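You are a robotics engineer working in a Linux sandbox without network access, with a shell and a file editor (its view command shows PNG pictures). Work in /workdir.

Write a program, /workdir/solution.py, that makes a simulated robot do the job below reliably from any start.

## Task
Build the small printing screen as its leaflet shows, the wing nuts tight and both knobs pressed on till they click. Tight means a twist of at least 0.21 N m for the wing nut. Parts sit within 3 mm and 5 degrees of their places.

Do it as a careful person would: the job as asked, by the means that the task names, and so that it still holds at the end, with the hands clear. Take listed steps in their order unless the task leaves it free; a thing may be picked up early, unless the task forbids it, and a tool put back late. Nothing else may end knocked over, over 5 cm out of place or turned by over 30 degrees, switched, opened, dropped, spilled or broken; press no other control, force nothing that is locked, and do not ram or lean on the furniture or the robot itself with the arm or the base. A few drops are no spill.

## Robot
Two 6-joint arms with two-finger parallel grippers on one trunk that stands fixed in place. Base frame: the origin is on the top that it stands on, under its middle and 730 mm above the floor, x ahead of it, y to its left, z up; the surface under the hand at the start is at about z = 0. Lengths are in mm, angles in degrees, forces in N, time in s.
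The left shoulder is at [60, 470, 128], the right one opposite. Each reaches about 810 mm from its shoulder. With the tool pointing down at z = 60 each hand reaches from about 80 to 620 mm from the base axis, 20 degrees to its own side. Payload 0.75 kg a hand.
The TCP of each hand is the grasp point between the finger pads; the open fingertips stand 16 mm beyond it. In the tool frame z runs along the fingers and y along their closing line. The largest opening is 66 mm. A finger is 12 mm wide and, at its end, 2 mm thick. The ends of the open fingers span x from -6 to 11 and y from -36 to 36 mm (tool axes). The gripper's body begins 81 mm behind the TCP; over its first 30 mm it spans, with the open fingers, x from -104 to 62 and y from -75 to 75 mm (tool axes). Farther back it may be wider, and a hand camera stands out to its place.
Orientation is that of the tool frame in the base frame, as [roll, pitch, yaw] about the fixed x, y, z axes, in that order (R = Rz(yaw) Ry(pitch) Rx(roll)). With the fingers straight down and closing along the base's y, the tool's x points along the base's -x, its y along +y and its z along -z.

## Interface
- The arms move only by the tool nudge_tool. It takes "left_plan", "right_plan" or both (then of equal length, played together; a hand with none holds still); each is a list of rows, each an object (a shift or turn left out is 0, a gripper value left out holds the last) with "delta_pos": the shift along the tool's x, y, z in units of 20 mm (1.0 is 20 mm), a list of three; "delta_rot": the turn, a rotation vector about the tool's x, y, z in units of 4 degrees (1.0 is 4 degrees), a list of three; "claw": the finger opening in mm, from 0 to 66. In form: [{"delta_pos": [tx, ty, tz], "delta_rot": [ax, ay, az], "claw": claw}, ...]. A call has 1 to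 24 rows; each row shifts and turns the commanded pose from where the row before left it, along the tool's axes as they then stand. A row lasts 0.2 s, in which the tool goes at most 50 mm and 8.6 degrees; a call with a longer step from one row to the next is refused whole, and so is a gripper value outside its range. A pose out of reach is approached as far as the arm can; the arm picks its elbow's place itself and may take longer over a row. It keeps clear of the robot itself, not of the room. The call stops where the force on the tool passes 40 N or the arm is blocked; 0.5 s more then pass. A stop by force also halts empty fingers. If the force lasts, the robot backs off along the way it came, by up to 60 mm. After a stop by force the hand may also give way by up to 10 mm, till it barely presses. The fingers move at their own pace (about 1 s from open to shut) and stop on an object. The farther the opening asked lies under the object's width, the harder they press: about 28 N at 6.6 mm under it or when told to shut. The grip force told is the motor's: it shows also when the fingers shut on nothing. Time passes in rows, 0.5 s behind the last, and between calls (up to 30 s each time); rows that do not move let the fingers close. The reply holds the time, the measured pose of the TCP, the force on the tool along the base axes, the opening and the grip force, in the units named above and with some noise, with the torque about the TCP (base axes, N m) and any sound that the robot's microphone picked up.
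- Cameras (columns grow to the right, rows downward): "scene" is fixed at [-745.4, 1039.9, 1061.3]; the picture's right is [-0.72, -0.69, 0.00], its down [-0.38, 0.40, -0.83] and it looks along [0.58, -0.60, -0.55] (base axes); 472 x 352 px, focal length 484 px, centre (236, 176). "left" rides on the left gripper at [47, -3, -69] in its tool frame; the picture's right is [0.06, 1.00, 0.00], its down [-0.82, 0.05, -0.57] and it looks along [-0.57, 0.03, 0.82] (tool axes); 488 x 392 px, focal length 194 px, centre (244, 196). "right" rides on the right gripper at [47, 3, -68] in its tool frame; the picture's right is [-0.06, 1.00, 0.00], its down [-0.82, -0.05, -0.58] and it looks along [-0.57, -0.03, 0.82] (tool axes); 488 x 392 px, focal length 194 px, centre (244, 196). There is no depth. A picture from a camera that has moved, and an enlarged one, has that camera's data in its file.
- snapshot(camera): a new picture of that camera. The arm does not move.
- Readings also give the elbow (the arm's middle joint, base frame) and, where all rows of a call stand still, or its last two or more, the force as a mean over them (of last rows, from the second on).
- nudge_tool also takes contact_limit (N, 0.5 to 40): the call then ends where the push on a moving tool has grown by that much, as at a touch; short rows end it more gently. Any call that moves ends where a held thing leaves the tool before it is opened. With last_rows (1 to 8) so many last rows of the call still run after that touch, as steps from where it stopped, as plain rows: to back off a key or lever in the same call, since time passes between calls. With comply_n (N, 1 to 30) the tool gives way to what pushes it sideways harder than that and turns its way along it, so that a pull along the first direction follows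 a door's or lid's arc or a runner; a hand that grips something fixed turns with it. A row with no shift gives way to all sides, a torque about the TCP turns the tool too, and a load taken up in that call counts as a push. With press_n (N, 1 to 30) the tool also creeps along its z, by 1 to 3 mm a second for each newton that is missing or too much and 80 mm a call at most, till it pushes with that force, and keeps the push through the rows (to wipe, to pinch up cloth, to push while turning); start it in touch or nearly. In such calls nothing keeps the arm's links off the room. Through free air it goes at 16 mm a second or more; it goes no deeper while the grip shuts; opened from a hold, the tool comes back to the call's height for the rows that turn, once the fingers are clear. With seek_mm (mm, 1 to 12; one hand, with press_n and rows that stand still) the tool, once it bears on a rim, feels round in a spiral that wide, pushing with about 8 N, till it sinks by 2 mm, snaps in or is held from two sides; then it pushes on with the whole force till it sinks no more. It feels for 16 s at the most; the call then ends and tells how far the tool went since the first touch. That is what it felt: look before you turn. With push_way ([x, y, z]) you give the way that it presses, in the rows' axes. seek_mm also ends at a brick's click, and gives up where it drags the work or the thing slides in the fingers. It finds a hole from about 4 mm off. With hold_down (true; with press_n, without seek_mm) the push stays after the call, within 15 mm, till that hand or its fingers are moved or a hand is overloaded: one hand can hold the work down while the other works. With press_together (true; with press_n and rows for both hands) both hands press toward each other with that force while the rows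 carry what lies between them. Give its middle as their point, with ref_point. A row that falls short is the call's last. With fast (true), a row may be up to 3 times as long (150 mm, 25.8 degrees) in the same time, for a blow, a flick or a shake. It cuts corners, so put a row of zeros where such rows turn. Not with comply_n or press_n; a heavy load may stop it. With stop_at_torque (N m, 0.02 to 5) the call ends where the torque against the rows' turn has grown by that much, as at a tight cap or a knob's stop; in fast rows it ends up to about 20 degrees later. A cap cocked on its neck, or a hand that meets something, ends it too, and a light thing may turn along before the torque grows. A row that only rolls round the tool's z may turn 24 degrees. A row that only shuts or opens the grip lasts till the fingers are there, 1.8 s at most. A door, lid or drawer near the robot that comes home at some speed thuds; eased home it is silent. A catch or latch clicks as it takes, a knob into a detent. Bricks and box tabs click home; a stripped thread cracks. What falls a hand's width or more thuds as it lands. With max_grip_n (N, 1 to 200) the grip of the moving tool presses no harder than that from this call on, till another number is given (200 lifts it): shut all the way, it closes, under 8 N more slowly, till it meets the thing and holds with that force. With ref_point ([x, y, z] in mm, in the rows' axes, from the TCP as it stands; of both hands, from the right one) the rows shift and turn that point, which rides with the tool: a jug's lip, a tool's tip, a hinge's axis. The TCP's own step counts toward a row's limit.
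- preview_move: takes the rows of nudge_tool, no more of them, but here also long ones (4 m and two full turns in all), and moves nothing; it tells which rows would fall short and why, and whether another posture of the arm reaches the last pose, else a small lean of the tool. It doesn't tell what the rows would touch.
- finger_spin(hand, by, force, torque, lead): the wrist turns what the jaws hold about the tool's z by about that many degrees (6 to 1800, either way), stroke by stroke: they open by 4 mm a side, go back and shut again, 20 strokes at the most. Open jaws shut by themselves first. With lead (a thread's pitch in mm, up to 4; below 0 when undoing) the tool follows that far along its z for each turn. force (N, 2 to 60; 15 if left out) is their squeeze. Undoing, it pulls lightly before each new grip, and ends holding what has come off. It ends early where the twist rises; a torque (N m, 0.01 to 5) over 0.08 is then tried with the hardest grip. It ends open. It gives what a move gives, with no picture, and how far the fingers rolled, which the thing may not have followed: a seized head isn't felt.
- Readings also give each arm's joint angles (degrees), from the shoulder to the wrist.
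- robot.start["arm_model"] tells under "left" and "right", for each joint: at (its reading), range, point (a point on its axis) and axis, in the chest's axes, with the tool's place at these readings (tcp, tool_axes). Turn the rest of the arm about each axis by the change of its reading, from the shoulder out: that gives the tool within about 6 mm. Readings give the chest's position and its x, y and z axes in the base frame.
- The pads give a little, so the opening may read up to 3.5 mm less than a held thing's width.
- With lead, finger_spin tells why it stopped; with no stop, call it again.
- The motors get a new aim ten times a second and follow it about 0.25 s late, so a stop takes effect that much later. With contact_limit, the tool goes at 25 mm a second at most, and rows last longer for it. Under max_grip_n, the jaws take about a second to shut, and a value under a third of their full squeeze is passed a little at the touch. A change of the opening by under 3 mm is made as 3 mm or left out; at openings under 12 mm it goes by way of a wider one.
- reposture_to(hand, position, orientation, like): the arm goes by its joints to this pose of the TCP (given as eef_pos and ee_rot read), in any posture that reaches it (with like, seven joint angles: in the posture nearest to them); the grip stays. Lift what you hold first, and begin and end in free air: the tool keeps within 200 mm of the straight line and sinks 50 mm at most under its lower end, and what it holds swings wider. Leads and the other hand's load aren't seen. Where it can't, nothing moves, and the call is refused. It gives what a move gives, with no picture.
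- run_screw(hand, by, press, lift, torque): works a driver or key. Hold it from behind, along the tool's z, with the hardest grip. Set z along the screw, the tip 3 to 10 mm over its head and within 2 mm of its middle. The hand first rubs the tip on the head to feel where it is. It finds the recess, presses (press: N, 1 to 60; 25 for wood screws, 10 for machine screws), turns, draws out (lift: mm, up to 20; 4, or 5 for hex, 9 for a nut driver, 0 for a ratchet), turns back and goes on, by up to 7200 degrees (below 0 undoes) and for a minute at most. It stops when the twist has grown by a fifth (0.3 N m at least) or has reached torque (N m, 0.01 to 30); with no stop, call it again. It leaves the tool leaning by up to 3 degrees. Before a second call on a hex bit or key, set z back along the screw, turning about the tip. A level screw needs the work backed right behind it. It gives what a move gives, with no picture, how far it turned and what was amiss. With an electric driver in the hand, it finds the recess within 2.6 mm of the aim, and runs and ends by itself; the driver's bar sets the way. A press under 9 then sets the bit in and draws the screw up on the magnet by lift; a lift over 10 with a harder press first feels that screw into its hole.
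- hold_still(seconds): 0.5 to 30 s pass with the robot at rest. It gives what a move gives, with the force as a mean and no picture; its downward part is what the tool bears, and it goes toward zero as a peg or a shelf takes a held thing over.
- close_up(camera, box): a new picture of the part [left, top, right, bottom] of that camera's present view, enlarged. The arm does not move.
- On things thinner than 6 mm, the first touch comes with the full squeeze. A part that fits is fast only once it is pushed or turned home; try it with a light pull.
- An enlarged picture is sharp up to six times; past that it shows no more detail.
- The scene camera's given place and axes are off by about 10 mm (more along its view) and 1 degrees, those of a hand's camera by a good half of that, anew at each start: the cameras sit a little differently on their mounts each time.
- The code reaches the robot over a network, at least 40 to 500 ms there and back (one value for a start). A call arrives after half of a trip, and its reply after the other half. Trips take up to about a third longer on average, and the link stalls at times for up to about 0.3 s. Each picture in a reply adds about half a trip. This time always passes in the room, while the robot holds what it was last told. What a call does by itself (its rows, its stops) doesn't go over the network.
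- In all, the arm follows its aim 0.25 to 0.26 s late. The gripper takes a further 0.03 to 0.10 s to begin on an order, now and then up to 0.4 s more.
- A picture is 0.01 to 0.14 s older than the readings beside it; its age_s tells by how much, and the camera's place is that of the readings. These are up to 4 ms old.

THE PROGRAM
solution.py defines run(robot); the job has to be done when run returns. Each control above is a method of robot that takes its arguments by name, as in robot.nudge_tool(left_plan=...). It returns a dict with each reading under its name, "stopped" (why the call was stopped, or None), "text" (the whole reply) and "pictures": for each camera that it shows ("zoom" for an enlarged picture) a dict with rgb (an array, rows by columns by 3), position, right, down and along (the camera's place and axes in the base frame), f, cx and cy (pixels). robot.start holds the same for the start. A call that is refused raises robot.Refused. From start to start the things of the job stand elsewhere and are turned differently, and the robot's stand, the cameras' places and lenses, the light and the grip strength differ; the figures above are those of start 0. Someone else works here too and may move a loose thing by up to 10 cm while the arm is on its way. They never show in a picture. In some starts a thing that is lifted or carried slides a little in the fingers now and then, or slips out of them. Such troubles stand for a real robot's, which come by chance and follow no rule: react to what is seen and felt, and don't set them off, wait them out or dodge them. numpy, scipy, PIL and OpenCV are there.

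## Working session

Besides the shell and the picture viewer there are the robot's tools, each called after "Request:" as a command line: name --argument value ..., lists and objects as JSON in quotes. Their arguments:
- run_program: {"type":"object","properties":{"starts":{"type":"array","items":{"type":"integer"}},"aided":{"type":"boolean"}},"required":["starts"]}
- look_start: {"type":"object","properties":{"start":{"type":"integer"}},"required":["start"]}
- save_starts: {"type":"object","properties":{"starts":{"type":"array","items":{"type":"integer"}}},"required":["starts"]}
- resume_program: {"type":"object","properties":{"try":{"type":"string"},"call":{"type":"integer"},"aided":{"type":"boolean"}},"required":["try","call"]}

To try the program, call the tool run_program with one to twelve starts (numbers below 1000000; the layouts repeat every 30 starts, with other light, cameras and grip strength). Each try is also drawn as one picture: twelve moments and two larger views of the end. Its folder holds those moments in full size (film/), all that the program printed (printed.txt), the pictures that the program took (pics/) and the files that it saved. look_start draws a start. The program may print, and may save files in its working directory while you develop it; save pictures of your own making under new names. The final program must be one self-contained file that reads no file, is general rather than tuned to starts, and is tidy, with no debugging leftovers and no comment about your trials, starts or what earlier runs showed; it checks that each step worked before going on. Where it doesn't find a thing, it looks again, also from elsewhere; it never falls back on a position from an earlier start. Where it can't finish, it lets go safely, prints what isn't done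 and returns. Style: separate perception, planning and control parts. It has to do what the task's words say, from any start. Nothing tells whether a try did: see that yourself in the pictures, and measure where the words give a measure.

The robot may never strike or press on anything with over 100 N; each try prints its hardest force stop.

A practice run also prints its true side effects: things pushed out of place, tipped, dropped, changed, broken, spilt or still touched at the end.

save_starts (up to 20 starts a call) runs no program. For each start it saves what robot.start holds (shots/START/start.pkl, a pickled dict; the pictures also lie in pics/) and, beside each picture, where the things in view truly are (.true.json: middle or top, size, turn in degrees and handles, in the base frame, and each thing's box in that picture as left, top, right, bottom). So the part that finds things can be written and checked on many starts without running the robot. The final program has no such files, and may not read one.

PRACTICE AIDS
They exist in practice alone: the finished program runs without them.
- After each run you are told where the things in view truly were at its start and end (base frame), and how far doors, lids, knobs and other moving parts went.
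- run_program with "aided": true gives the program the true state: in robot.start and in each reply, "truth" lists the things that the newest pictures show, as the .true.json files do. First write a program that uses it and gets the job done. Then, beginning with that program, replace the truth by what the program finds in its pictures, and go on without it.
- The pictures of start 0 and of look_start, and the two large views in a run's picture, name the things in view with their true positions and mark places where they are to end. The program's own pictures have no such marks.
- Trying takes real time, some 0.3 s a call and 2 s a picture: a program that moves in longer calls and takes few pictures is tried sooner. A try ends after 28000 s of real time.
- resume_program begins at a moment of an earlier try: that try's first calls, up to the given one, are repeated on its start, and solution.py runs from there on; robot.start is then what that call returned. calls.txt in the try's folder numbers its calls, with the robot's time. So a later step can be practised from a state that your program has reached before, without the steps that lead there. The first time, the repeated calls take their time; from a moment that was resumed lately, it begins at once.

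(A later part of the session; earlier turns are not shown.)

View /workdir/pics/m.png

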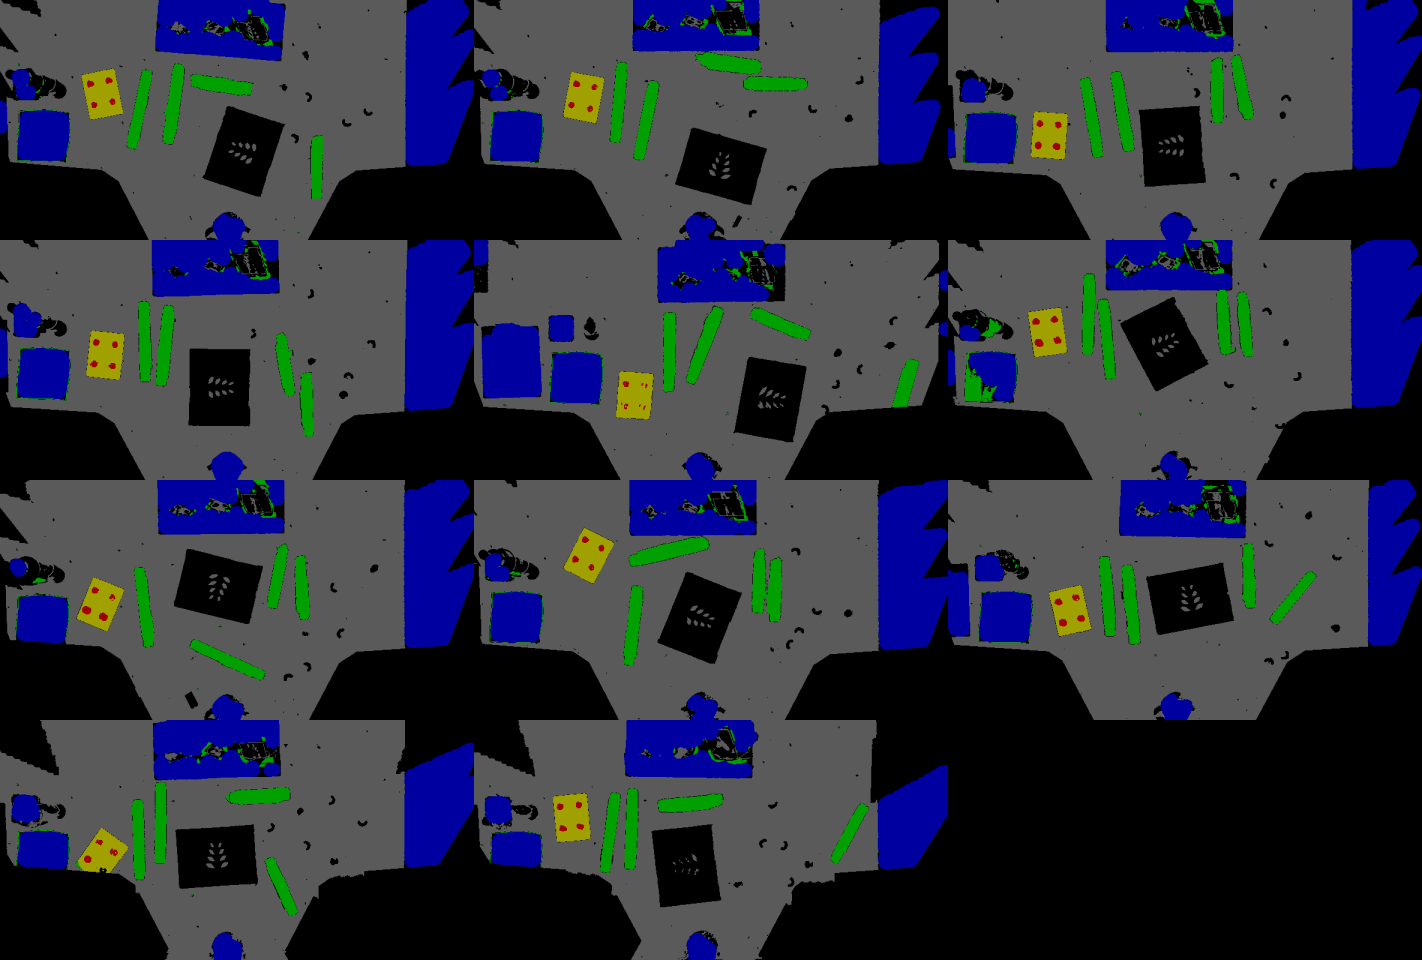

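```bash
cd /workdir; python3 - <<'E'
s=open('src/e_map.py').read()
s=s.replace('''    return CELL * cv2.distanceTransform((~mask).astype(np.uint8), cv2.DIST_L2, 5)''','''    return CELL * np.minimum(cv2.distanceTransform((~mask).astype(np.uint8), cv2.DIST_L2, 5), 1e3)''')
s=s.replace('''        layers = np.sort(layers, axis=0)
''','''        layers = np.array(layers)
        wooden = is_wood(layers[..., 0], layers[..., 1]).sum(0)
        layers.sort(axis=0)
''')
s=s.replace('''        self.wood = (self.red - self.blue > 0.2) & (self.red > 0.09) & (self.red + self.blue > -0.2)
''','''        self.wood = is_wood(self.red, self.blue)
        self.solid_wood = wooden > 0.82 * count[0, ..., 0]
''')
s=s.replace('''class TableMap:''','''def is_wood(red, blue):
    return (red - blue > 0.2) & (red > 0.09) & (red + blue > -0.2)


class TableMap:''')
s=s.replace("found, wood = [], self.wood & ~known","found, wood = [], self.solid_wood & ~known")
s=s.replace("        self.z, self.seen = z, count[0, ..., 0] > 0","        self.seen = count[0, ..., 0] > 0")
open('src/e_map.py','w').write(s)

s=open('src/c_edges.py').read()
s=s.replace('''    def project(self, X):''','''    def relative_to(self, frame):
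        """The same picture with all poses given in another frame."""
        other, back = copy.copy(self), inverse(frame)
        other.camera = back @ self.camera
        other.blockers = [(model, back @ T, margin) for model, T, margin in self.blockers]
        return other

    def project(self, X):''')
open('src/c_edges.py','w').write(s)
s=open('src/a_geometry.py').read()
s=s.replace("import itertools\n","import copy\nimport itertools\n")
open('src/a_geometry.py','w').write(s)
E
cat > src/b_parts.py <<'E'
# ======================================================================================
# The kinds of parts, their places on the panel, and what is known about the table
# ======================================================================================


class Kind:
    """A kind of part: its model, size and seats on the panel, and how it can rest on a level floor."""

    def __init__(self, name, model, size, seats, stances=()):
        self.name, self.model, self.seats = name, model, seats
        self.size = np.array(size, float)
        self.middle = np.array([0, 0, size[2] / 2])
        self.corners = np.array(list(itertools.product((-0.5, 0.5), (-0.5, 0.5), (0, 1)))) * self.size
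        self.stances = [np.eye(4)] + [pose(R, (0, 0, abs(R[2]) @ self.size / 2) - R @ self.middle) for R in stances]


FRAME_TOP = PANEL_TOP + BAR_HEIGHT
LONG_BAR = Kind("long bar", bar_model(130, 0, False), (260, 28, 20), [shift(0, y, PANEL_TOP) for y in (86, -86)],
                [rot_x(90), rot_x(-90), rot_x(180)])
SHORT_BAR = Kind("short bar", bar_model(100, 10, True), (200, 28, 32),
                 [flat_pose(x, 0, 90, PANEL_TOP) for x in (116, -116)], [rot_x(90), rot_x(-90)])
WASHER = Kind("washer", washer_model(), (22, 22, WASHER_HEIGHT), [shift(x, y, FRAME_TOP) for x, y in STUDS])
NUT = Kind("wing nut", nut_model(), (33, 14, 18), [shift(x, y, FRAME_TOP + WASHER_HEIGHT) for x, y in STUDS],
           [rot_x(90), rot_x(180)])
KNOB = Kind("knob", knob_model(), (28, 28, 30), [shift(x, 0, FRAME_TOP) for x in (116, -116)],
            [rot_x(90), rot_x(180)])
BARS, SMALL_PARTS = (LONG_BAR, SHORT_BAR), (WASHER, NUT, KNOB)
LEAFLET_ORDER = BARS + SMALL_PARTS
REST_TOP, RAIL_TOP = 6.0, 17.0


class Part:
    """One part: loose, or on a seat of the panel."""

    def __init__(self, kind, T, seen=True):
        self.kind, self.pose, self.seen_closely = kind, T, seen
        self.seat = None

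    @property
    def middle(self):
        return apply(self.pose, self.kind.middle)

    @property
    def upright(self):
        return tilt_of(self.pose) < 20

    def block(self, T=None):
        """An upright box round the part: the pose of its foot, half length, half width and top."""
        T = self.pose if T is None else T
        foot = flat_pose(*apply(T, self.kind.middle)[:2], yaw_of(T) if abs(T[2, 0]) < 0.9 else 0)
        corners = apply(inverse(foot) @ T, self.kind.corners)
        return (foot, *np.abs(corners[:, :2]).max(0), corners[:, 2].max())


def gap_to_blocks(X, blocks):
    """How far the points stay beside or above the boxes."""
    gap = 1e3
    for foot, half_x, half_y, top in blocks:
        Y = apply(inverse(foot), X)
        beside = np.abs(Y[:, :2]) - (half_x, half_y)
        beside = np.linalg.norm(np.maximum(beside, 0), axis=1) + np.minimum(beside.max(1), 0)
        gap = min(gap, np.maximum(beside, Y[:, 2] - top).min())
    return gap


class Scene:
    """The panel, the parts, the washers' rest, and the distance of each cell from all else."""

    def __init__(self):
        self.panel, self.rest, self.elbow_room = None, None, None
        self.parts = []

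    def move_panel(self, T):
        for part in self.parts:
            if part.seat is not None:
                part.pose = T @ inverse(self.panel) @ part.pose
        self.panel = T

    def seat_pose(self, kind, seat):
        return self.panel @ kind.seats[seat]

    def loose(self, kind=None):
        return [part for part in self.parts if part.seat is None and kind in (None, part.kind)]

    def mounted(self, kind=None):
        return [part for part in self.parts if part.seat is not None and kind in (None, part.kind)]

    def open_seats(self, kind):
        taken = [part.seat for part in self.mounted(kind)]
        return [seat for seat in range(len(kind.seats)) if seat not in taken]

    def blocks(self, without=()):
        studs = [(self.panel @ shift(x, y), 3, 3, STUD_TOP) for x, y in STUDS]
        return studs + [part.block() for part in self.parts if part not in without]

    def blockers(self, without=()):
        return [(part.kind.model, part.pose, 0.5) for part in self.parts if part not in without and part.seen_closely]

    def floor_under(self, p, without=()):
        """The height of whatever lies under a point."""
        floors = [(self.panel, 130, 100, PANEL_TOP)]
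        floors += [part.block()[:3] + (part.pose[2, 3] + BAR_HEIGHT,) for part in self.parts
                   if part.kind in BARS and part not in without]
        if self.rest is not None:
            floors.append((self.rest, 75, 55, RAIL_TOP))
        point = np.array([[p[0], p[1], -1e3]])
        return max([0.0] + [floor[3] for floor in floors if gap_to_blocks(point, [floor]) <= 0])
E
cat > src/e_stock.py <<'E'
# ======================================================================================
# Perception: telling the parts apart and taking stock
# ======================================================================================


def best_fit(pictures, model, starts, spread, search, blockers=()):
    """Tries all starts roughly and goes on with the few best."""
    def merit(fit):
        return fit.quality * min(1.0, fit.count / 60)
    rough = [(fit_model(pictures, model, T, spread, search[:-2], T, blockers), T) for T in starts]
    rough = sorted(rough, key=lambda tried: -merit(tried[0]))[:3]
    return max((fit_model(pictures, model, fit.pose, spread, search[-3:], T, blockers) for fit, T in rough), key=merit)


def bar_from_strip(pictures, T, length):
    """The bar that a wooden strip on the map is, or None."""
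    pictures = sorted(pictures, key=lambda p: norm(p.camera[:3, 3] - T[:3, 3]) + 1e3 * ~p.shows(T[None, :3, 3], 20)[0])[:3]
    fits = []
    for kind in BARS:
        spare = kind.size[0] - length
        if -30 < spare < 110:
            starts = [T @ shift(x=way * spare / 2) @ stance for way in ((-1, 0, 1) if spare > 15 else (0,))
                      for stance in kind.stances]
            fit = best_fit(pictures, kind.model, starts, (0.5, 0.5, 4, 8, 8, 1), (7, 5, 3, 2, 1.5))
            upside_down = 0.04 * (tilt_of(fit.pose) > 20)
            fits.append((fit.quality - upside_down - 0.002 * max(spare, 0), kind, fit.pose))
    quality, kind, T = max(fits, key=lambda fit: fit[0], default=(0, None, None))
    return Part(kind, T) if quality > 0.4 else None


def small_part_at(picture, p, floor, kinds, blockers=()):
    """The small part that an enlarged picture shows near p, or None."""
    fits = []
    for kind in kinds:
        starts = []
        for stance in kind.stances:
            round_about = kind is not NUT and abs(stance[2, 2]) > 0.5
            period = 1 if round_about else 180 if abs(stance[2, 2]) > 0.5 else 360
            starts += [flat_pose(p[0], p[1], yaw, floor) @ stance for yaw in range(0, period, 30)]
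        fits.append((best_fit([picture], kind.model, starts, (3, 3, 30, 10, 10, 2), (7, 5, 3, 1.5, 0.8, 0.4), blockers), kind))
    fit, kind = max(fits, key=lambda found: found[0].quality)
    return Part(kind, fit.pose) if fit.quality > 0.55 else None


def cells_of_part(part, margin):
    foot, half_x, half_y, _ = part.block()
    return cells_under(foot, half_x + margin, half_y + margin)


def large_patches(mask, area):
    labels, stats = cv2.connectedComponentsWithStats(mask.astype(np.uint8))[1:3]
    return mask & (stats[labels, -1] * CELL ** 2 > area)


def rough_part(scene, p, shade):
    """A small part as far as the map tells: dark ones are knobs, those on the rest are washers."""
    floor = scene.floor_under(p)
    kind = KNOB if shade < -0.42 else WASHER if floor == RAIL_TOP else NUT
    return Part(kind, shift(p[0], p[1], floor), seen=False)


def survey_table(scene, room, pictures):
    """Fills in the scene and the room's limits from pictures of the whole table."""
    table = TableMap(pictures)
    panel, board = cells_under(scene.panel, 136, 106), table.board()
    if board.any():
        middle, (a, b), angle = cv2.minAreaRect(GRID[board].astype(np.float32))
        scene.rest = flat_pose(*middle, angle + 90 * (b > a))
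    bulky = opened(table.seen & ~table.bare & ~table.wood & ~panel & ~board, 44)
    bars = [bar_from_strip(pictures, T, length) for T, length in table.strips(grown(bulky, 6) | panel | grown(board, 4))]
    scene.parts = [bar for bar in bars if bar]
    known = panel | grown(board, 4)
    for bar in scene.parts:
        known |= cells_of_part(bar, 12)
    fixed = bulky | large_patches(grown(opened(table.seen & ~table.bare & ~known, 8), 3), 2600)
    room.take_limits(fixed)
    scene.elbow_room = distances(fixed | board | ~table.seen)
    scene.parts += [rough_part(scene, p, shade) for p, shade in table.spots(known & ~board | grown(fixed, 8))
                    if room.on_table(p)]
E
python3 - <<'E'
s=open('/workdir/src/f_paths.py').read()
s=s.replace('''        self.wall = -575.0
''','''        self.wall = -575.0
        self.leaflet = (-220.0, 280.0, 550.0)

    def take_limits(self, fixed):
        """Reads the wall's and the leaflet's places from the map of fixed things."""
        x, y = GRID[:, 0, 0], GRID[0, :, 1]
        walled = (fixed[(x > 250) & (x < 550)].mean(0) > 0.5) & (y < -500)
        self.wall = y[walled].max() + 4 if walled.any() else y[0]
        labels = cv2.connectedComponents(opened(fixed, 20).astype(np.uint8))[1]
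        ahead = labels[x > 560][:, np.abs(y) < 300]
        if ahead.any():
            X = GRID[labels == np.bincount(ahead[ahead > 0]).argmax()]
            foot = X[X[:, 0] < X[:, 0].min() + 70]
            self.leaflet = (foot[:, 1].min(), foot[:, 1].max(), X[:, 0].min())

    def on_table(self, p):
        """Whether a point lies on the part of the table that the arms work on."""
        return p[0] > 40 and self.wall + 8 < p[1] < 560 and min(radius_of(side, p) for side in SHOULDER) < 690
''')
s=s.replace('''        leaflet = np.max([np.abs(X[:, 1] - 30) - 270, 545 + 0.55 * X[:, 2] - X[:, 0], X[:, 2] - 290], axis=0)''','''        right, left, front = self.leaflet
        leaflet = np.max([X[:, 1] - left - 10, right - 10 - X[:, 1], front + 0.5 * X[:, 2] - X[:, 0], X[:, 2] - 290], axis=0)''')
open('/workdir/src/f_paths.py','w').write(s)
E
cat > dev/det1.py <<'E'
import sys; sys.path.insert(0,'/workdir/dev')
from dv import *
for f in SURVEYS:
    P,truth,L=survey(f); t0=time.time()
    for side in ('left','right'):
        ps=[p for p in P if p.side==side]; tt=table_tint(ps)
        for p in ps: p.table_tint=tt
    sc=Scene(); sc.panel=L['panel']; room=Room(); survey_table(sc,room,P)
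    def near(p):
        X=p.middle; c=[t for t in truth if 'size' in t and t['size'][1]<40]; t=min(c,key=lambda t:norm(np.array(t['centre'][:2])-X[:2])); d=norm(np.array(t['centre'][:2])-X[:2])
        ok=d<20 and t['name'].split()[-1]==p.kind.name.split()[-1] and t['size'][0]==p.kind.size[0] and p.upright
        return p.kind.name[:2] if ok else '??%s(%d,%d,%d)'%(p.kind.name[:2],*X[:2],tilt_of(p.pose))
    print(f[-7:],' '.join(near(p) for p in sc.parts),room.wall,np.array(room.leaflet),round(time.time()-t0,1))
E
python3 dev/det1.py
```

```text
_start1 lo lo sh sh kn kn wi wi wa wa wa wi wa wi -588.0 [-184.  242.  554.] 3.0
start14 lo lo sh sh kn kn wi wa wi wi wa wa wa wi -584.0 [-194.  232.  578.] 2.7
start19 lo lo sh sh kn kn wa wa wi wa wa wi wi wi -582.0 [-194.  234.  584.] 2.8
_start2 lo lo sh sh kn kn wa wa wa wi wi wa wi wi -586.0 [-174.  252.  568.] 2.6
start25 lo lo sh sh kn kn wi wi wa wi wi wa wa wa -820.0 [-280.  150.  548.] 2.6
start26 lo lo sh kn kn wa wa wa wa wi wi wi wi -580.0 [-192. -140.  374.] 3.1
_start4 lo lo sh sh kn wa wa kn wa wi wi wi wi wa -582.0 [-192.  234.  576.] 2.6
_start7 lo lo sh sh kn kn wi wa wa wa wa wi wi wi -584.0 [-186.  242.  572.] 2.7
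_start9 lo lo sh sh kn kn wa wa wa wa wi wi wi wi -636.0 [-236.  190.  564.] 2.8
_start0 lo lo sh sh kn kn wa wi wa wa wi wi wi -584.0 [-178.  248.  556.] 2.2
_start3 lo sh sh lo kn kn wi wa wa wa wi wa wi wi -582.0 [-174.  260.  562.] 2.5
```

```bash
cd /workdir; cat > dev/det2.py <<'E'
import sys; sys.path.insert(0,'/workdir/dev')
from dv import *
ims=[]
for f in SURVEYS:
    P,truth,L=survey(f)
    for side in ('left','right'):
        ps=[p for p in P if p.side==side]; tt=table_tint(ps)
        for p in ps: p.table_tint=tt
    table=TableMap(P); panel, board = cells_under(L['panel'], 136, 106), table.board()
    bulky = opened(table.seen & ~table.bare & ~table.wood & ~panel & ~board, 44); out=[]
    for T,l in table.strips(grown(bulky, 6) | panel | grown(board, 4)):
        ps = sorted(P, key=lambda p: norm(p.camera[:3, 3] - T[:3, 3]) + 1e3 * ~p.shows(T[None, :3, 3], 20)[0])[:3]
        k=LONG_BAR if l>230 else SHORT_BAR
        fit=best_fit(ps,k.model,[T],(0.5, 0.5, 4, 8, 8, 1), (7, 5, 3, 2, 1.5)); out.append('%d:%.2f'%(l,fit.quality))
        if '26' in f[-3:] and l<230: ims+=[draw(p,[(k.model,fit.pose)],1) for p in ps]
    print(f[-7:],*out)
sheet(ims,3)
E
python3 dev/det2.py
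```

```text
_start1 262:0.64 260:0.74 194:0.67 200:0.71
start14 258:0.73 259:0.52 194:0.74 195:0.72
start19 262:0.80 261:0.73 204:0.67 207:0.56
_start2 263:0.73 263:0.80 200:0.62 203:0.64
start25 256:0.59 259:0.74 167:0.25 197:0.75
start26 258:0.72 263:0.60 205:0.52 202:0.37 114:0.04
_start4 259:0.76 260:0.73 203:0.70 202:0.59
_start7 262:0.75 257:0.67 203:0.63 202:0.49
_start9 261:0.83 260:0.73 204:0.69 198:0.65
_start0 264:0.79 259:0.82 195:0.77 200:0.76
_start3 264:0.73 195:0.72 214:0.74 173:0.43 80:0.17
```

View /workdir/pics/m.png

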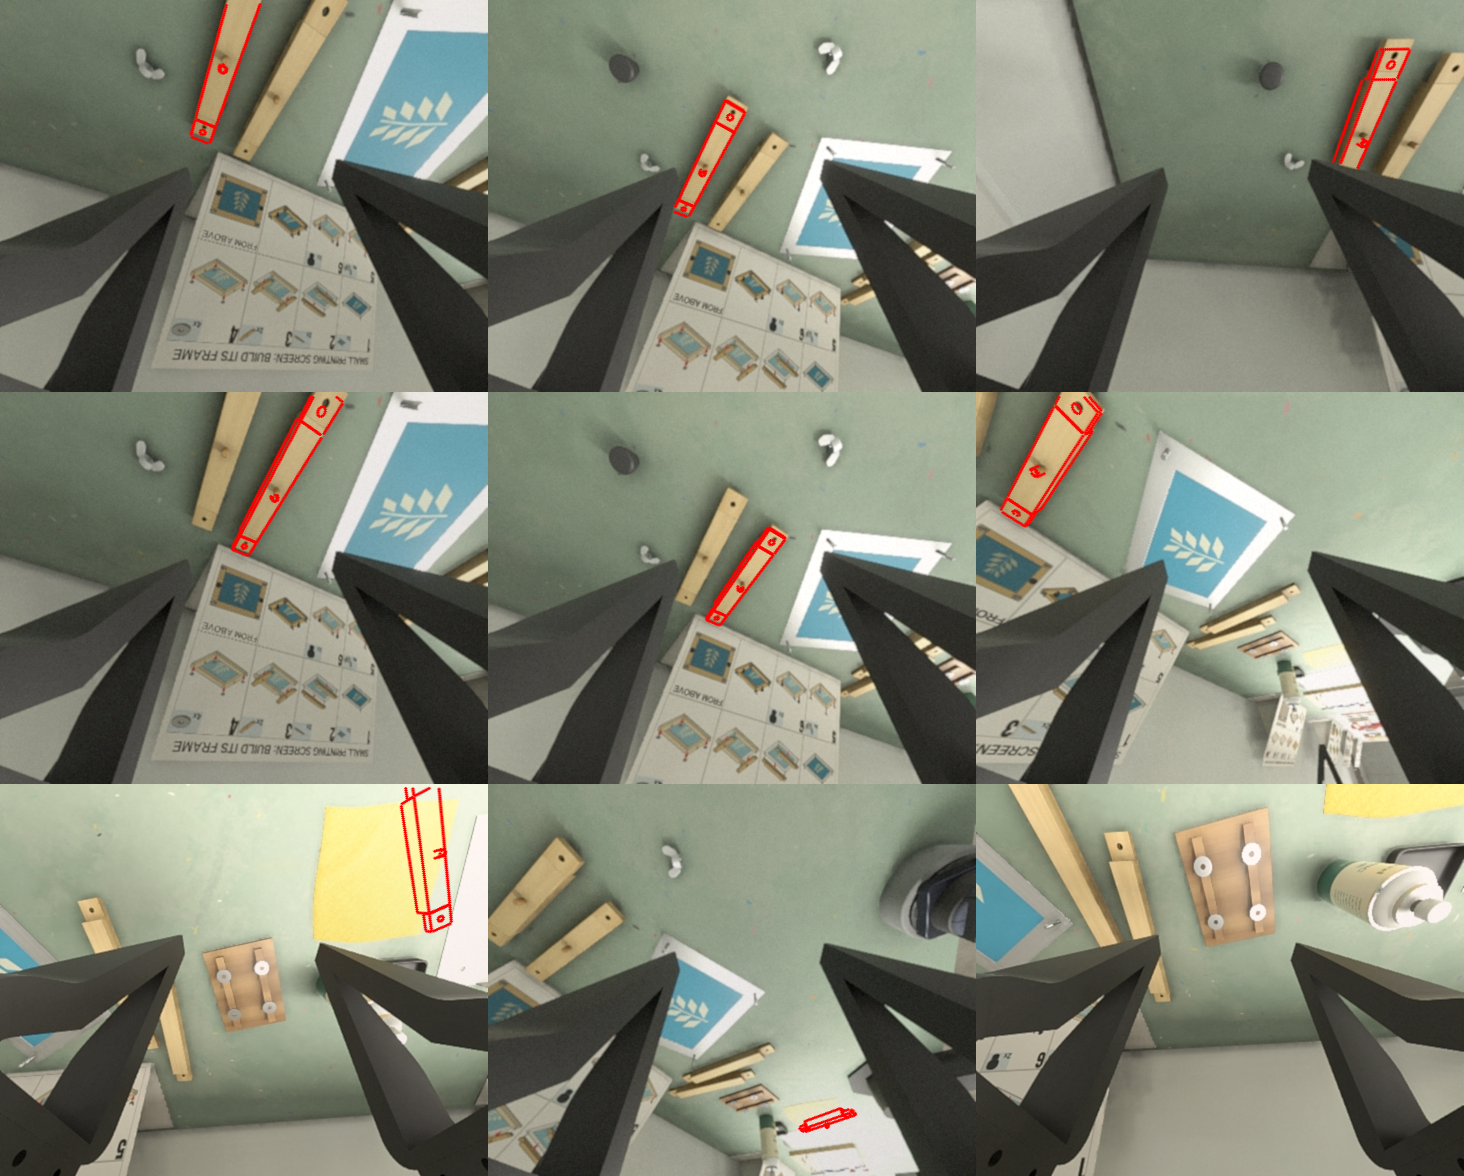

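```bash
cd /workdir; python3 - <<'E'
s=open('src/e_map.py').read()
s=s.replace('''            X = GRID[labels == 1 + stats[1:, -1].argmax()]
''','''            X = GRID[labels == 1 + stats[1:, -1].argmax()]
''')
old=s[s.index("            votes, a = lines[k]"):s.index("            wood = wood & ~cells_under(found")]
s=s.replace(old,'''            votes, a = lines[k]
            T = flat_pose(*X[np.abs(a - a.min() - CELL * (votes.argmax() + 0.5)) < 16].mean(0), np.degrees(angles[k]))
            steps = np.arange(-270, 271, CELL)
            axis = sum((self.wood & ~known)[cells_of(apply(T, np.c_[steps, 0 * steps + y, steps]))] for y in (-6, 0, 6))
            ends = np.r_[steps[0], steps[np.convolve(axis, np.ones(3), "same") < 3], steps[-1]]
            low, high = ends[ends <= 0].max(), ends[ends >= 0].min()
            found.append((T @ shift(x=(low + high) / 2), high - low - 2 * CELL))
''')
s=s.replace("wood = wood & ~cells_under(found[-1][0], (high - low) / 2 + 4, 21)","wood = wood & ~cells_under(found[-1][0], (high - low) / 2 + 6, 21)")
s=s.replace("stats[1:, -1].max() * CELL ** 2 < 2200","stats[1:, -1].max() * CELL ** 2 < 1800")
open('src/e_map.py','w').write(s)
s=open('src/e_stock.py').read()
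s=s.replace('''        if -30 < spare < 110:
            starts = [T @ shift(x=way * spare / 2) @ stance for way in ((-1, 0, 1) if spare > 15 else (0,))
                      for stance in kind.stances]''','''        if -45 < spare < 110:
            play = max(abs(spare) / 2, 8)
            starts = [T @ shift(x=way * play) @ stance for way in (-1, 0, 1) for stance in kind.stances]''')
s=s.replace("0.002 * max(spare, 0)","0.002 * abs(spare)").replace("if quality > 0.4 else","if quality > 0.33 else")
open('src/e_stock.py','w').write(s)
E
python3 dev/det1.py
cat > src/j_job.py <<'E'
# ======================================================================================
# The job
# ======================================================================================

SURVEY_VIEWS = ((8, 290, 0, -14), (8, 390, 0, 0), (8, 480, 0, 12), (33, 480, 0, 12), (60, 480, 0, 12), (66, 390, 0, 0),
                (37, 390, 0, 0), (37, 290, 0, -14), (66, 290, 0, -14), (55, 330, 140, 0), (25, 330, 150, 0))


class Job:
    def __init__(self, robot):
        self.robot, self.room, self.scene = robot, Room(), Scene()
        self.arms = {side: Arm(robot, side, self.room) for side in SHOULDER}

    def park(self, arm):
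        arm.lift_to(130)
        arm.swing(from_shoulder(arm.side, 14, 320, 230))

    def stencil_in_first_pictures(self):
        """Roughly where the panel lies, from the picture that shows most of its stencil."""
        patches = []
        for data in self.robot.start["pictures"].values():
            picture = Picture(data, camera_pose(data))
            mask = stencil_mask(picture)
            if mask.sum() > 100:
                middle, length, width, _ = footprint(picture, mask, PANEL_TOP)
                patches += [(length * width, middle)] * bool(length < 260)
        return np.r_[max(patches, key=lambda patch: patch[0])[1], 0]

    def learn_camera_mount(self, arm):
        for opening in (36, 28, 44):
            arm.set_grip(opening)
            around_fingers = np.array([(x, y, z) for x, z in ((26, 16), (-22, 5)) for y in (-42, 42)])
            if arm.calibration.fit_mount(arm.enlarged(around_fingers, arm.calibration.given_mount), arm.gap) > 0.75:
                break
        arm.set_grip(66)

    def get_ready(self):
        """Learns both arms' errors by looking at the panel from many postures."""
        centre, sightings = self.stencil_in_first_pictures(), []
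        for arm in self.arms.values():
            arm.sync()
            self.park(arm)
        for arm in self.arms.values():
            for k, view in enumerate(panel_views(self.room, arm.side, centre)):
                try:
                    arm.swing(view, rest=1)
                except Blocked:
                    arm.sync()
                    continue
                if k == 0:
                    self.learn_camera_mount(arm)
                picture = arm.look()
                fit = find_panel(picture, (4, 4, 4, 30, 30, 20), self.scene.panel)
                if fit:
                    sightings.append(Sighting(arm.calibration, picture.q, picture.camera, fit))
                    self.scene.panel, _ = calibrate([a.calibration for a in self.arms.values()], sightings)
            self.park(arm)

    def survey(self):
        pictures = []
        for arm in self.arms.values():
            taken = []
            for azimuth, radius, turn, lean in SURVEY_VIEWS:
                try:
                    arm.swing(from_shoulder(arm.side, azimuth, radius, 220, turn * JOINT_SIGN[arm.side][0], lean), rest=1)
                except Blocked:
                    continue
                taken.append(arm.look())
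            arm.table_tint = table_tint(taken)
            for picture in taken:
                picture.table_tint = arm.table_tint
            pictures += taken
            self.park(arm)
        survey_table(self.scene, self.room, pictures)
E
python3 - <<'E'
s=open('/workdir/src/h_arm.py').read()
s=s.replace("        self.sounds = \"\"\n","        self.sounds, self.table_tint = \"\", np.zeros(2)\n        first = robot.start[\"pictures\"][side]\n        self.lens = (first[\"f\"], np.array([first[\"cx\"], first[\"cy\"]]), np.array(first[\"rgb\"].shape[1::-1], float))\n")
s=s.replace("        picture.q, picture.tool = q, tool\n","        picture.q, picture.tool, picture.table_tint = q, tool, self.table_tint\n")
s=s.replace('''        data = self.robot.start["pictures"][self.side]
        size = np.array(data["rgb"].shape[1::-1], float)
''','''        focus, centre, size = self.lens
''').replace('''data["f"] * Y[:, :2] / np.maximum(Y[:, 2:], 1) + (data["cx"], data["cy"])''','''focus * Y[:, :2] / np.maximum(Y[:, 2:], 1) + centre''')
s=s.replace("        self.reply, side = reply, self.side\n        self.read =","        side = self.side\n        self.reply = {key: value for key, value in reply.items() if key != \"pictures\"}\n        self.read =")
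open('/workdir/src/h_arm.py','w').write(s)
E
cat > dev/wrap.py <<'E'
import pickle as _pk, traceback as _tb, io as _io, base64 as _b64, zlib as _zl
class _Proxy:
    def __init__(s,r): s._r=r; s.start=r.start; s.Refused=r.Refused; s.log=[]; s.f=open('replies.txt','w'); s.n=globals().get('CALL0',0); s.truth={}
    def __getattr__(s,name):
        fn=getattr(s._r,name)
        def call(**kw):
            try: r=fn(**kw)
            except s._r.Refused as e:
                s.n+=1; s.f.write(f"{s.n} {name} REFUSED {e}\n"); raise
            s.n+=1; s.log.append((name,kw,{k:v for k,v in r.items() if k!='pictures'})); s.clock=r.get('clock')
            if name not in('snapshot','close_up','preview_move'):
                keep=[l for l in r['text'].split('\n') if not any(l.startswith(p) for p in ('left_','right_','chest','clock'))]
                side='left' if 'left_plan' in kw or kw.get('hand')=='left' else 'right'
                s.f.write(f"{s.n} {name[:5]} {side[0]} t={r.get('clock')} n={len(kw.get(side+'_plan',[]))} { {k:v for k,v in kw.items() if 'plan' not in k and k not in ('like','hand')} or ''} p={r.get(side+'_eef_pos')} F={r.get(side+'_contact_force')} M={r.get(side+'_moment')} gap={r.get(side+'_finger_gap')} {r.get(side+'_finger_force')} {[l[:300] for l in keep if 'allow a turn' not in l and not l.startswith('truth')] or ''}\n"); s.f.flush()
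            return r
        return call
class _P(_pk.Pickler):
    def persistent_id(s,o):
        if isinstance(o,_Proxy): return 'robot'
        if isinstance(o,Kind): return 'kind:'+o.name
        if isinstance(o,type) and globals().get(o.__name__) is o and o.__module__==Kind.__module__: return 'class:'+o.__name__
class _U(_pk.Unpickler):
    def persistent_load(s,k):
        if k=='robot': return globals().get('PROXY')
        if k.startswith('kind:'): return [x for x in LEAFLET_ORDER if x.name==k[5:]][0]
        return globals()[k[6:]]
def _plain(o):
    if isinstance(o,_Proxy): return ('@robot',)
    if isinstance(o,Kind): return ('@kind',o.name)
    if id(o) in _memo: return ('@ref',id(o))
    if type(o).__name__ in globals() and hasattr(o,'__dict__') and not isinstance(o,np.ndarray):
        _memo.add(id(o)); return ('@obj',type(o).__name__,id(o),{k:_plain(v) for k,v in o.__dict__.items()})
    if isinstance(o,dict): return {k:_plain(v) for k,v in o.items() if k not in('truth','text','arm_model')}
    if isinstance(o,list): return [_plain(v) for v in o]
    if isinstance(o,np.ndarray) and o.size>50000 and o.dtype==np.float32: return np.round(o).astype(np.int16)
    return o
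def _build(o):
    if isinstance(o,tuple) and o and isinstance(o[0],str):
        if o[0]=='@robot': return globals().get('PROXY')
        if o[0]=='@kind': return [x for x in LEAFLET_ORDER if x.name==o[1]][0]
        if o[0]=='@ref': return _objs[o[1]]
        if o[0]=='@obj':
            x=object.__new__(globals()[o[1]]); _objs[o[2]]=x; x.__dict__.update({k:_build(v) for k,v in o[3].items()}); return x
    if isinstance(o,dict): return {k:_build(v) for k,v in o.items()}
    if isinstance(o,list): return [_build(v) for v in o]
    return o
_objs={}
def checkpoint(job,name=''):
    globals()['_memo']=set()
    open(f'ck_{PROXY.n:04d}_{name}.bin','wb').write(_zl.compress(_pk.dumps(_plain(job))))
def restored(data=None):
    return _build(_pk.loads(_zl.decompress(data or _b64.b64decode(STATE))))
def note(*a):
    np.set_printoptions(precision=1,suppress=True,linewidth=200)
    PROXY.f.write('# '+' '.join(str(round(float(x),2)) if isinstance(x,(float,np.floating)) else str(x) for x in a)+'\n'); PROXY.f.flush()
def keep(name,picture,*items):
    img=(255*(picture.rgb[...,::-1]/255.)**.8).astype(np.uint8)
    for j,(m,T) in enumerate(items):
        X,al,w=edge_samples(picture,m,T,(),150)
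        for p in picture.project(apply(T,X)): cv2.circle(img,tuple(int(round((v-.5)*16)) for v in p),12,[(0,0,255),(255,0,255),(0,255,255),(255,80,0)][j%4],-1,cv2.LINE_AA,4)
    cv2.putText(img,f'{PROXY.n} {name}',(3,14),0,.5,(0,255,255)); cv2.imwrite(f'k_{PROXY.n:04d}_{name}.jpg',img)
    _pk.dump((picture.camera,picture.tool if hasattr(picture,'tool') else None,[T for m,T in items]),open(f'k_{PROXY.n:04d}_{name}.pkl','wb'))
_run=globals().get('run')
def run(robot):
    P=_Proxy(robot); globals()['PROXY']=P
    try: _run(P)
    except Exception: print(_tb.format_exc()[-700:]); P.f.write(_tb.format_exc())
    finally: _pk.dump(P.log,open('calls.pkl','wb'))
E
cat > dev/build.py <<'E'
import sys,glob,base64,os,re
parts=sorted(glob.glob('/workdir/src/*.py'))
extra=[a for a in sys.argv[1:] if a.endswith('.py')]
txt='\n\n'.join(open(p).read().rstrip('\n')+'\n' for p in parts)
open('/workdir/dev/sol.py','w').write(txt+'\n\ndef note(*a): pass\ndef keep(*a): pass\ndef checkpoint(*a): pass\n')
for a in sys.argv[1:]:
    if a.endswith('.bin'):
        n=int(os.path.basename(a).split('_')[1]); print('resume',a.split('/')[-2],'call',n)
        txt+=f"\nCALL0={n}\nSTATE={base64.b64encode(open(a,'rb').read())!r}\n"
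for e in extra: txt+='\n\n'+open(e).read()
if 'final' in sys.argv:
    txt=''.join(l for l in txt.splitlines(True) if not re.match(r'\s*(note|keep|checkpoint)\(',l))
if 'lib' not in sys.argv: open('/workdir/solution.py','w').write(txt)
E
cat > dev/t_start.py <<'E'
def run(robot):
    job=Job(robot); job.get_ready(); job.survey(); checkpoint(job,'survey')
    print([(p.kind.name[:2],*p.middle[:2].round().astype(int).tolist()) for p in job.scene.parts],job.room.wall,job.room.leaflet)
E
python3 dev/build.py dev/t_start.py dev/wrap.py
```

```text
_start1 lo lo sh sh kn kn wi wi wa wa wa wi wa wi -588.0 [-184.  242.  554.] 3.3
start14 lo lo sh sh kn kn wi wa wi wi wa wa wa wi -584.0 [-194.  232.  578.] 3.2
start19 lo lo sh sh kn kn wa wa wi wa wa wi wi wi -582.0 [-194.  234.  584.] 3.2
_start2 lo lo sh sh kn kn wa wa wa wi wi wa wi wi -586.0 [-174.  252.  568.] 3.2
start25 lo lo ??lo(241,-667,178) sh kn kn wi wi wa wi wi wa wa wa -820.0 [-280.  150.  548.] 3.2
start26 lo lo sh sh kn kn wa wa wa wa wi wi wi wi -580.0 [-190.  234.  588.] 3.2
_start4 lo lo sh sh kn wa wa kn wa wi wi wi wi wa -582.0 [-192.  234.  576.] 3.2
_start7 lo lo sh sh kn kn wi wa wa wa wa wi wi wi -584.0 [-186.  242.  572.] 3.2
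_start9 lo lo sh sh kn kn wa wa wa wa wi wi wi wi -636.0 [-236.  190.  564.] 3.2
_start0 lo lo sh sh kn kn wa wi wa wa wi wi wi -584.0 [-178.  248.  556.] 2.7
_start3 lo sh sh lo kn kn wi wa wa wa wi wa wi wi -582.0 [-174.  260.  562.] 2.6
```

Request:
run_program --starts '[0,20]'

```text
start 0: the program ran to its end; ended at 164 s after 148 calls; force stops 0; side effects: none; picture: runs/020_start0/film.png
truly, at the start (base frame, mm): stencil panel middle [302.0, 39.0, 15.0], turned -86.0 degrees; long frame bar middle [410.0, 227.0, 10.0], turned 0.0 degrees; short frame bar middle [203.0, -177.0, 16.0], turned 25.0 degrees; long frame bar middle [355.0, 299.0, 10.0], turned 2.0 degrees; short frame bar middle [498.0, -103.0, 16.0], turned 93.0 degrees; washer middle [257.0, 419.0, 18.0], turned -126.0 degrees; washer middle [349.0, 426.0, 18.0], turned -126.0 degrees; washer middle [314.0, 378.0, 18.0], turned -126.0 degrees; lifting knob middle [287.0, -350.0, 15.0], turned 67.0 degrees; lifting knob middle [447.0, -238.0, 15.0], turned -149.0 degrees; wing nut middle [398.0, -145.0, 7.0], turned 154.0 degrees; wing nut middle [415.0, -447.0, 7.0], turned 91.0 degrees; wing nut middle [341.0, -263.0, 7.0], turned -162.0 degrees; washer rest middle [303.0, 422.0, 9.0], turned -126.0 degrees; screen leaflet middle [661.0, 40.0, 133.0], turned -88.0 degrees; can middle [450.0, 568.0, 68.0], turned -90.0 degrees
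truly, at the end (base frame, mm): stencil panel middle [302.0, 39.0, 15.0], turned -86.0 degrees; long frame bar middle [410.0, 227.0, 10.0], turned 0.0 degrees; short frame bar middle [203.0, -177.0, 16.0], turned 25.0 degrees; long frame bar middle [355.0, 299.0, 10.0], turned 2.0 degrees; short frame bar middle [498.0, -103.0, 16.0], turned 93.0 degrees; washer middle [292.0, 467.0, 18.0], turned -126.0 degrees; washer middle [257.0, 419.0, 18.0], turned -126.0 degrees; washer middle [349.0, 426.0, 18.0], turned -126.0 degrees; washer middle [314.0, 378.0, 18.0], turned -126.0 degrees; lifting knob middle [287.0, -350.0, 15.0], turned 67.0 degrees; lifting knob middle [447.0, -238.0, 15.0], turned -149.0 degrees; wing nut middle [398.0, -145.0, 7.0], turned 154.0 degrees; wing nut middle [490.0, -345.0, 7.0], turned 163.0 degrees; wing nut middle [415.0, -447.0, 7.0], turned 91.0 degrees; wing nut middle [341.0, -263.0, 7.0], turned -162.0 degrees; washer rest middle [303.0, 422.0, 9.0], turned -126.0 degrees
truly, parts that move: glue can nozzle slides from 0 (shut) to 3 (open) mm: -0 at the start, -0 to -0 on the way, -0 at the end
[('lo', 412, 225), ('lo', 356, 297), ('sh', 500, -105), ('sh', 205, -178), ('kn', 452, -240), ('kn', 288, -354), ('wa', 260, 422), ('wa', 318, 380), ('wa', 294, 470), ('wa', 354, 428), ('wi', 414, -448), ('wi', 490, -348), ('wi', 342, -266), ('wi', 396, -146)] -582.0 (np.float64(-178.0), np.float64(248.0), np.float64(556.0))

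start 20: the program ran to its end; ended at 195 s after 148 calls; force stops 0; side effects: none; picture: runs/020_start20/film.png
truly, at the start (base frame, mm): stencil panel middle [322.0, 25.0, 15.0], turned -90.0 degrees; long frame bar middle [315.0, 230.0, 10.0], turned -1.0 degrees; short frame bar middle [312.0, -246.0, 16.0], turned 99.0 degrees; long frame bar middle [387.0, 314.0, 10.0], turned 0.0 degrees; short frame bar middle [485.0, 73.0, 16.0], turned -71.0 degrees; washer middle [339.0, 448.0, 18.0], turned -89.0 degrees; washer middle [340.0, 388.0, 18.0], turned -89.0 degrees; washer middle [409.0, 450.0, 18.0], turned -89.0 degrees; washer middle [410.0, 390.0, 18.0], turned -89.0 degrees; lifting knob middle [472.0, -326.0, 15.0], turned -54.0 degrees; lifting knob middle [87.0, -258.0, 15.0], turned 79.0 degrees; wing nut middle [425.0, -385.0, 7.0], turned 26.0 degrees; wing nut middle [305.0, -405.0, 7.0], turned 75.0 degrees; wing nut middle [378.0, -315.0, 7.0], turned 4.0 degrees; wing nut middle [492.0, -223.0, 7.0], turned 46.0 degrees; screen leaflet middle [662.0, 23.0, 133.0], turned -91.0 degrees
truly, at the end (base frame, mm): stencil panel middle [322.0, 25.0, 15.0], turned -90.0 degrees; long frame bar middle [315.0, 230.0, 10.0], turned -1.0 degrees; short frame bar middle [312.0, -246.0, 16.0], turned 99.0 degrees; long frame bar middle [387.0, 314.0, 10.0], turned 0.0 degrees; short frame bar middle [485.0, 73.0, 16.0], turned -71.0 degrees; washer middle [339.0, 448.0, 18.0], turned -89.0 degrees; washer middle [340.0, 388.0, 18.0], turned -89.0 degrees; washer middle [409.0, 450.0, 18.0], turned -89.0 degrees; washer middle [410.0, 390.0, 18.0], turned -89.0 degrees; lifting knob middle [472.0, -326.0, 15.0],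 turned -54.0 degrees; lifting knob middle [87.0, -258.0, 15.0], turned 79.0 degrees; wing nut middle [425.0, -385.0, 7.0], turned 26.0 degrees; wing nut middle [305.0, -405.0, 7.0], turned 75.0 degrees; wing nut middle [378.0, -315.0, 7.0], turned 4.0 degrees; glue can nozzle middle [450.0, 568.0, 147.0], slid to -0.0 (shut 0.0, open 3.0); washer rest middle [375.0, 419.0, 9.0], turned -89.0 degrees
truly, parts that move: glue can nozzle slides from 0 (shut) to 3 (open) mm: -0 at the start, -0 to -0 on the way, -0 at the end
[('lo', 388, 320), ('lo', 318, 235), ('sh', 489, 81), ('sh', 320, -239), ('kn', 90, -256), ('kn', 488, -320), ('wa', 340, 460), ('wi', 314, -400), ('wi', 434, -378), ('wa', 342, 398), ('wi', 386, -308), ('wa', 414, 400), ('wa', 412, 460), ('wi', 500, -216)] -574.0 (np.float64(-180.0), np.float64(246.0), np.float64(566.0))
```

```bash
cd /workdir; ls -la runs/020_start0 | head -20; tail -3 runs/020_start0/calls.txt | cut -c1-150; head -3 runs/020_start0/calls.txt | cut -c1-150; ls runs/020_start0/pics | tail -2
```

```text
total 1476
drwxr-xr-x  4 agent agent    4096 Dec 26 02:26 .
drwxr-xr-x 43 agent agent    4096 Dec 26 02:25 ..
-rw-r--r--  1 agent agent  145969 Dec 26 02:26 calls.pkl
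-rw-r--r--  1 agent agent    3231 Jan  1  1970 calls.txt
-rw-r--r--  1 agent agent   44562 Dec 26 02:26 ck_0148_survey.bin
drwxr-xr-x  2 agent agent    4096 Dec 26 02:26 film
-rw-r--r--  1 agent agent 1212685 Jan  1  1970 film.png
drwxr-xr-x  2 agent agent    4096 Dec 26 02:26 pics
-rw-r--r--  1 agent agent     327 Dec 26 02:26 printed.txt
-rw-r--r--  1 agent agent    6089 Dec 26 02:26 replies.txt
-rw-r--r--  1 agent agent   66984 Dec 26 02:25 solution.py
146 163.3 s nudge_tool
147 163.3 s preview_move
148 164.1 s nudge_tool
1 0.8 s reposture_to
2 0.9 s preview_move
3 3.1 s nudge_tool
166_right.json
166_right.png
```

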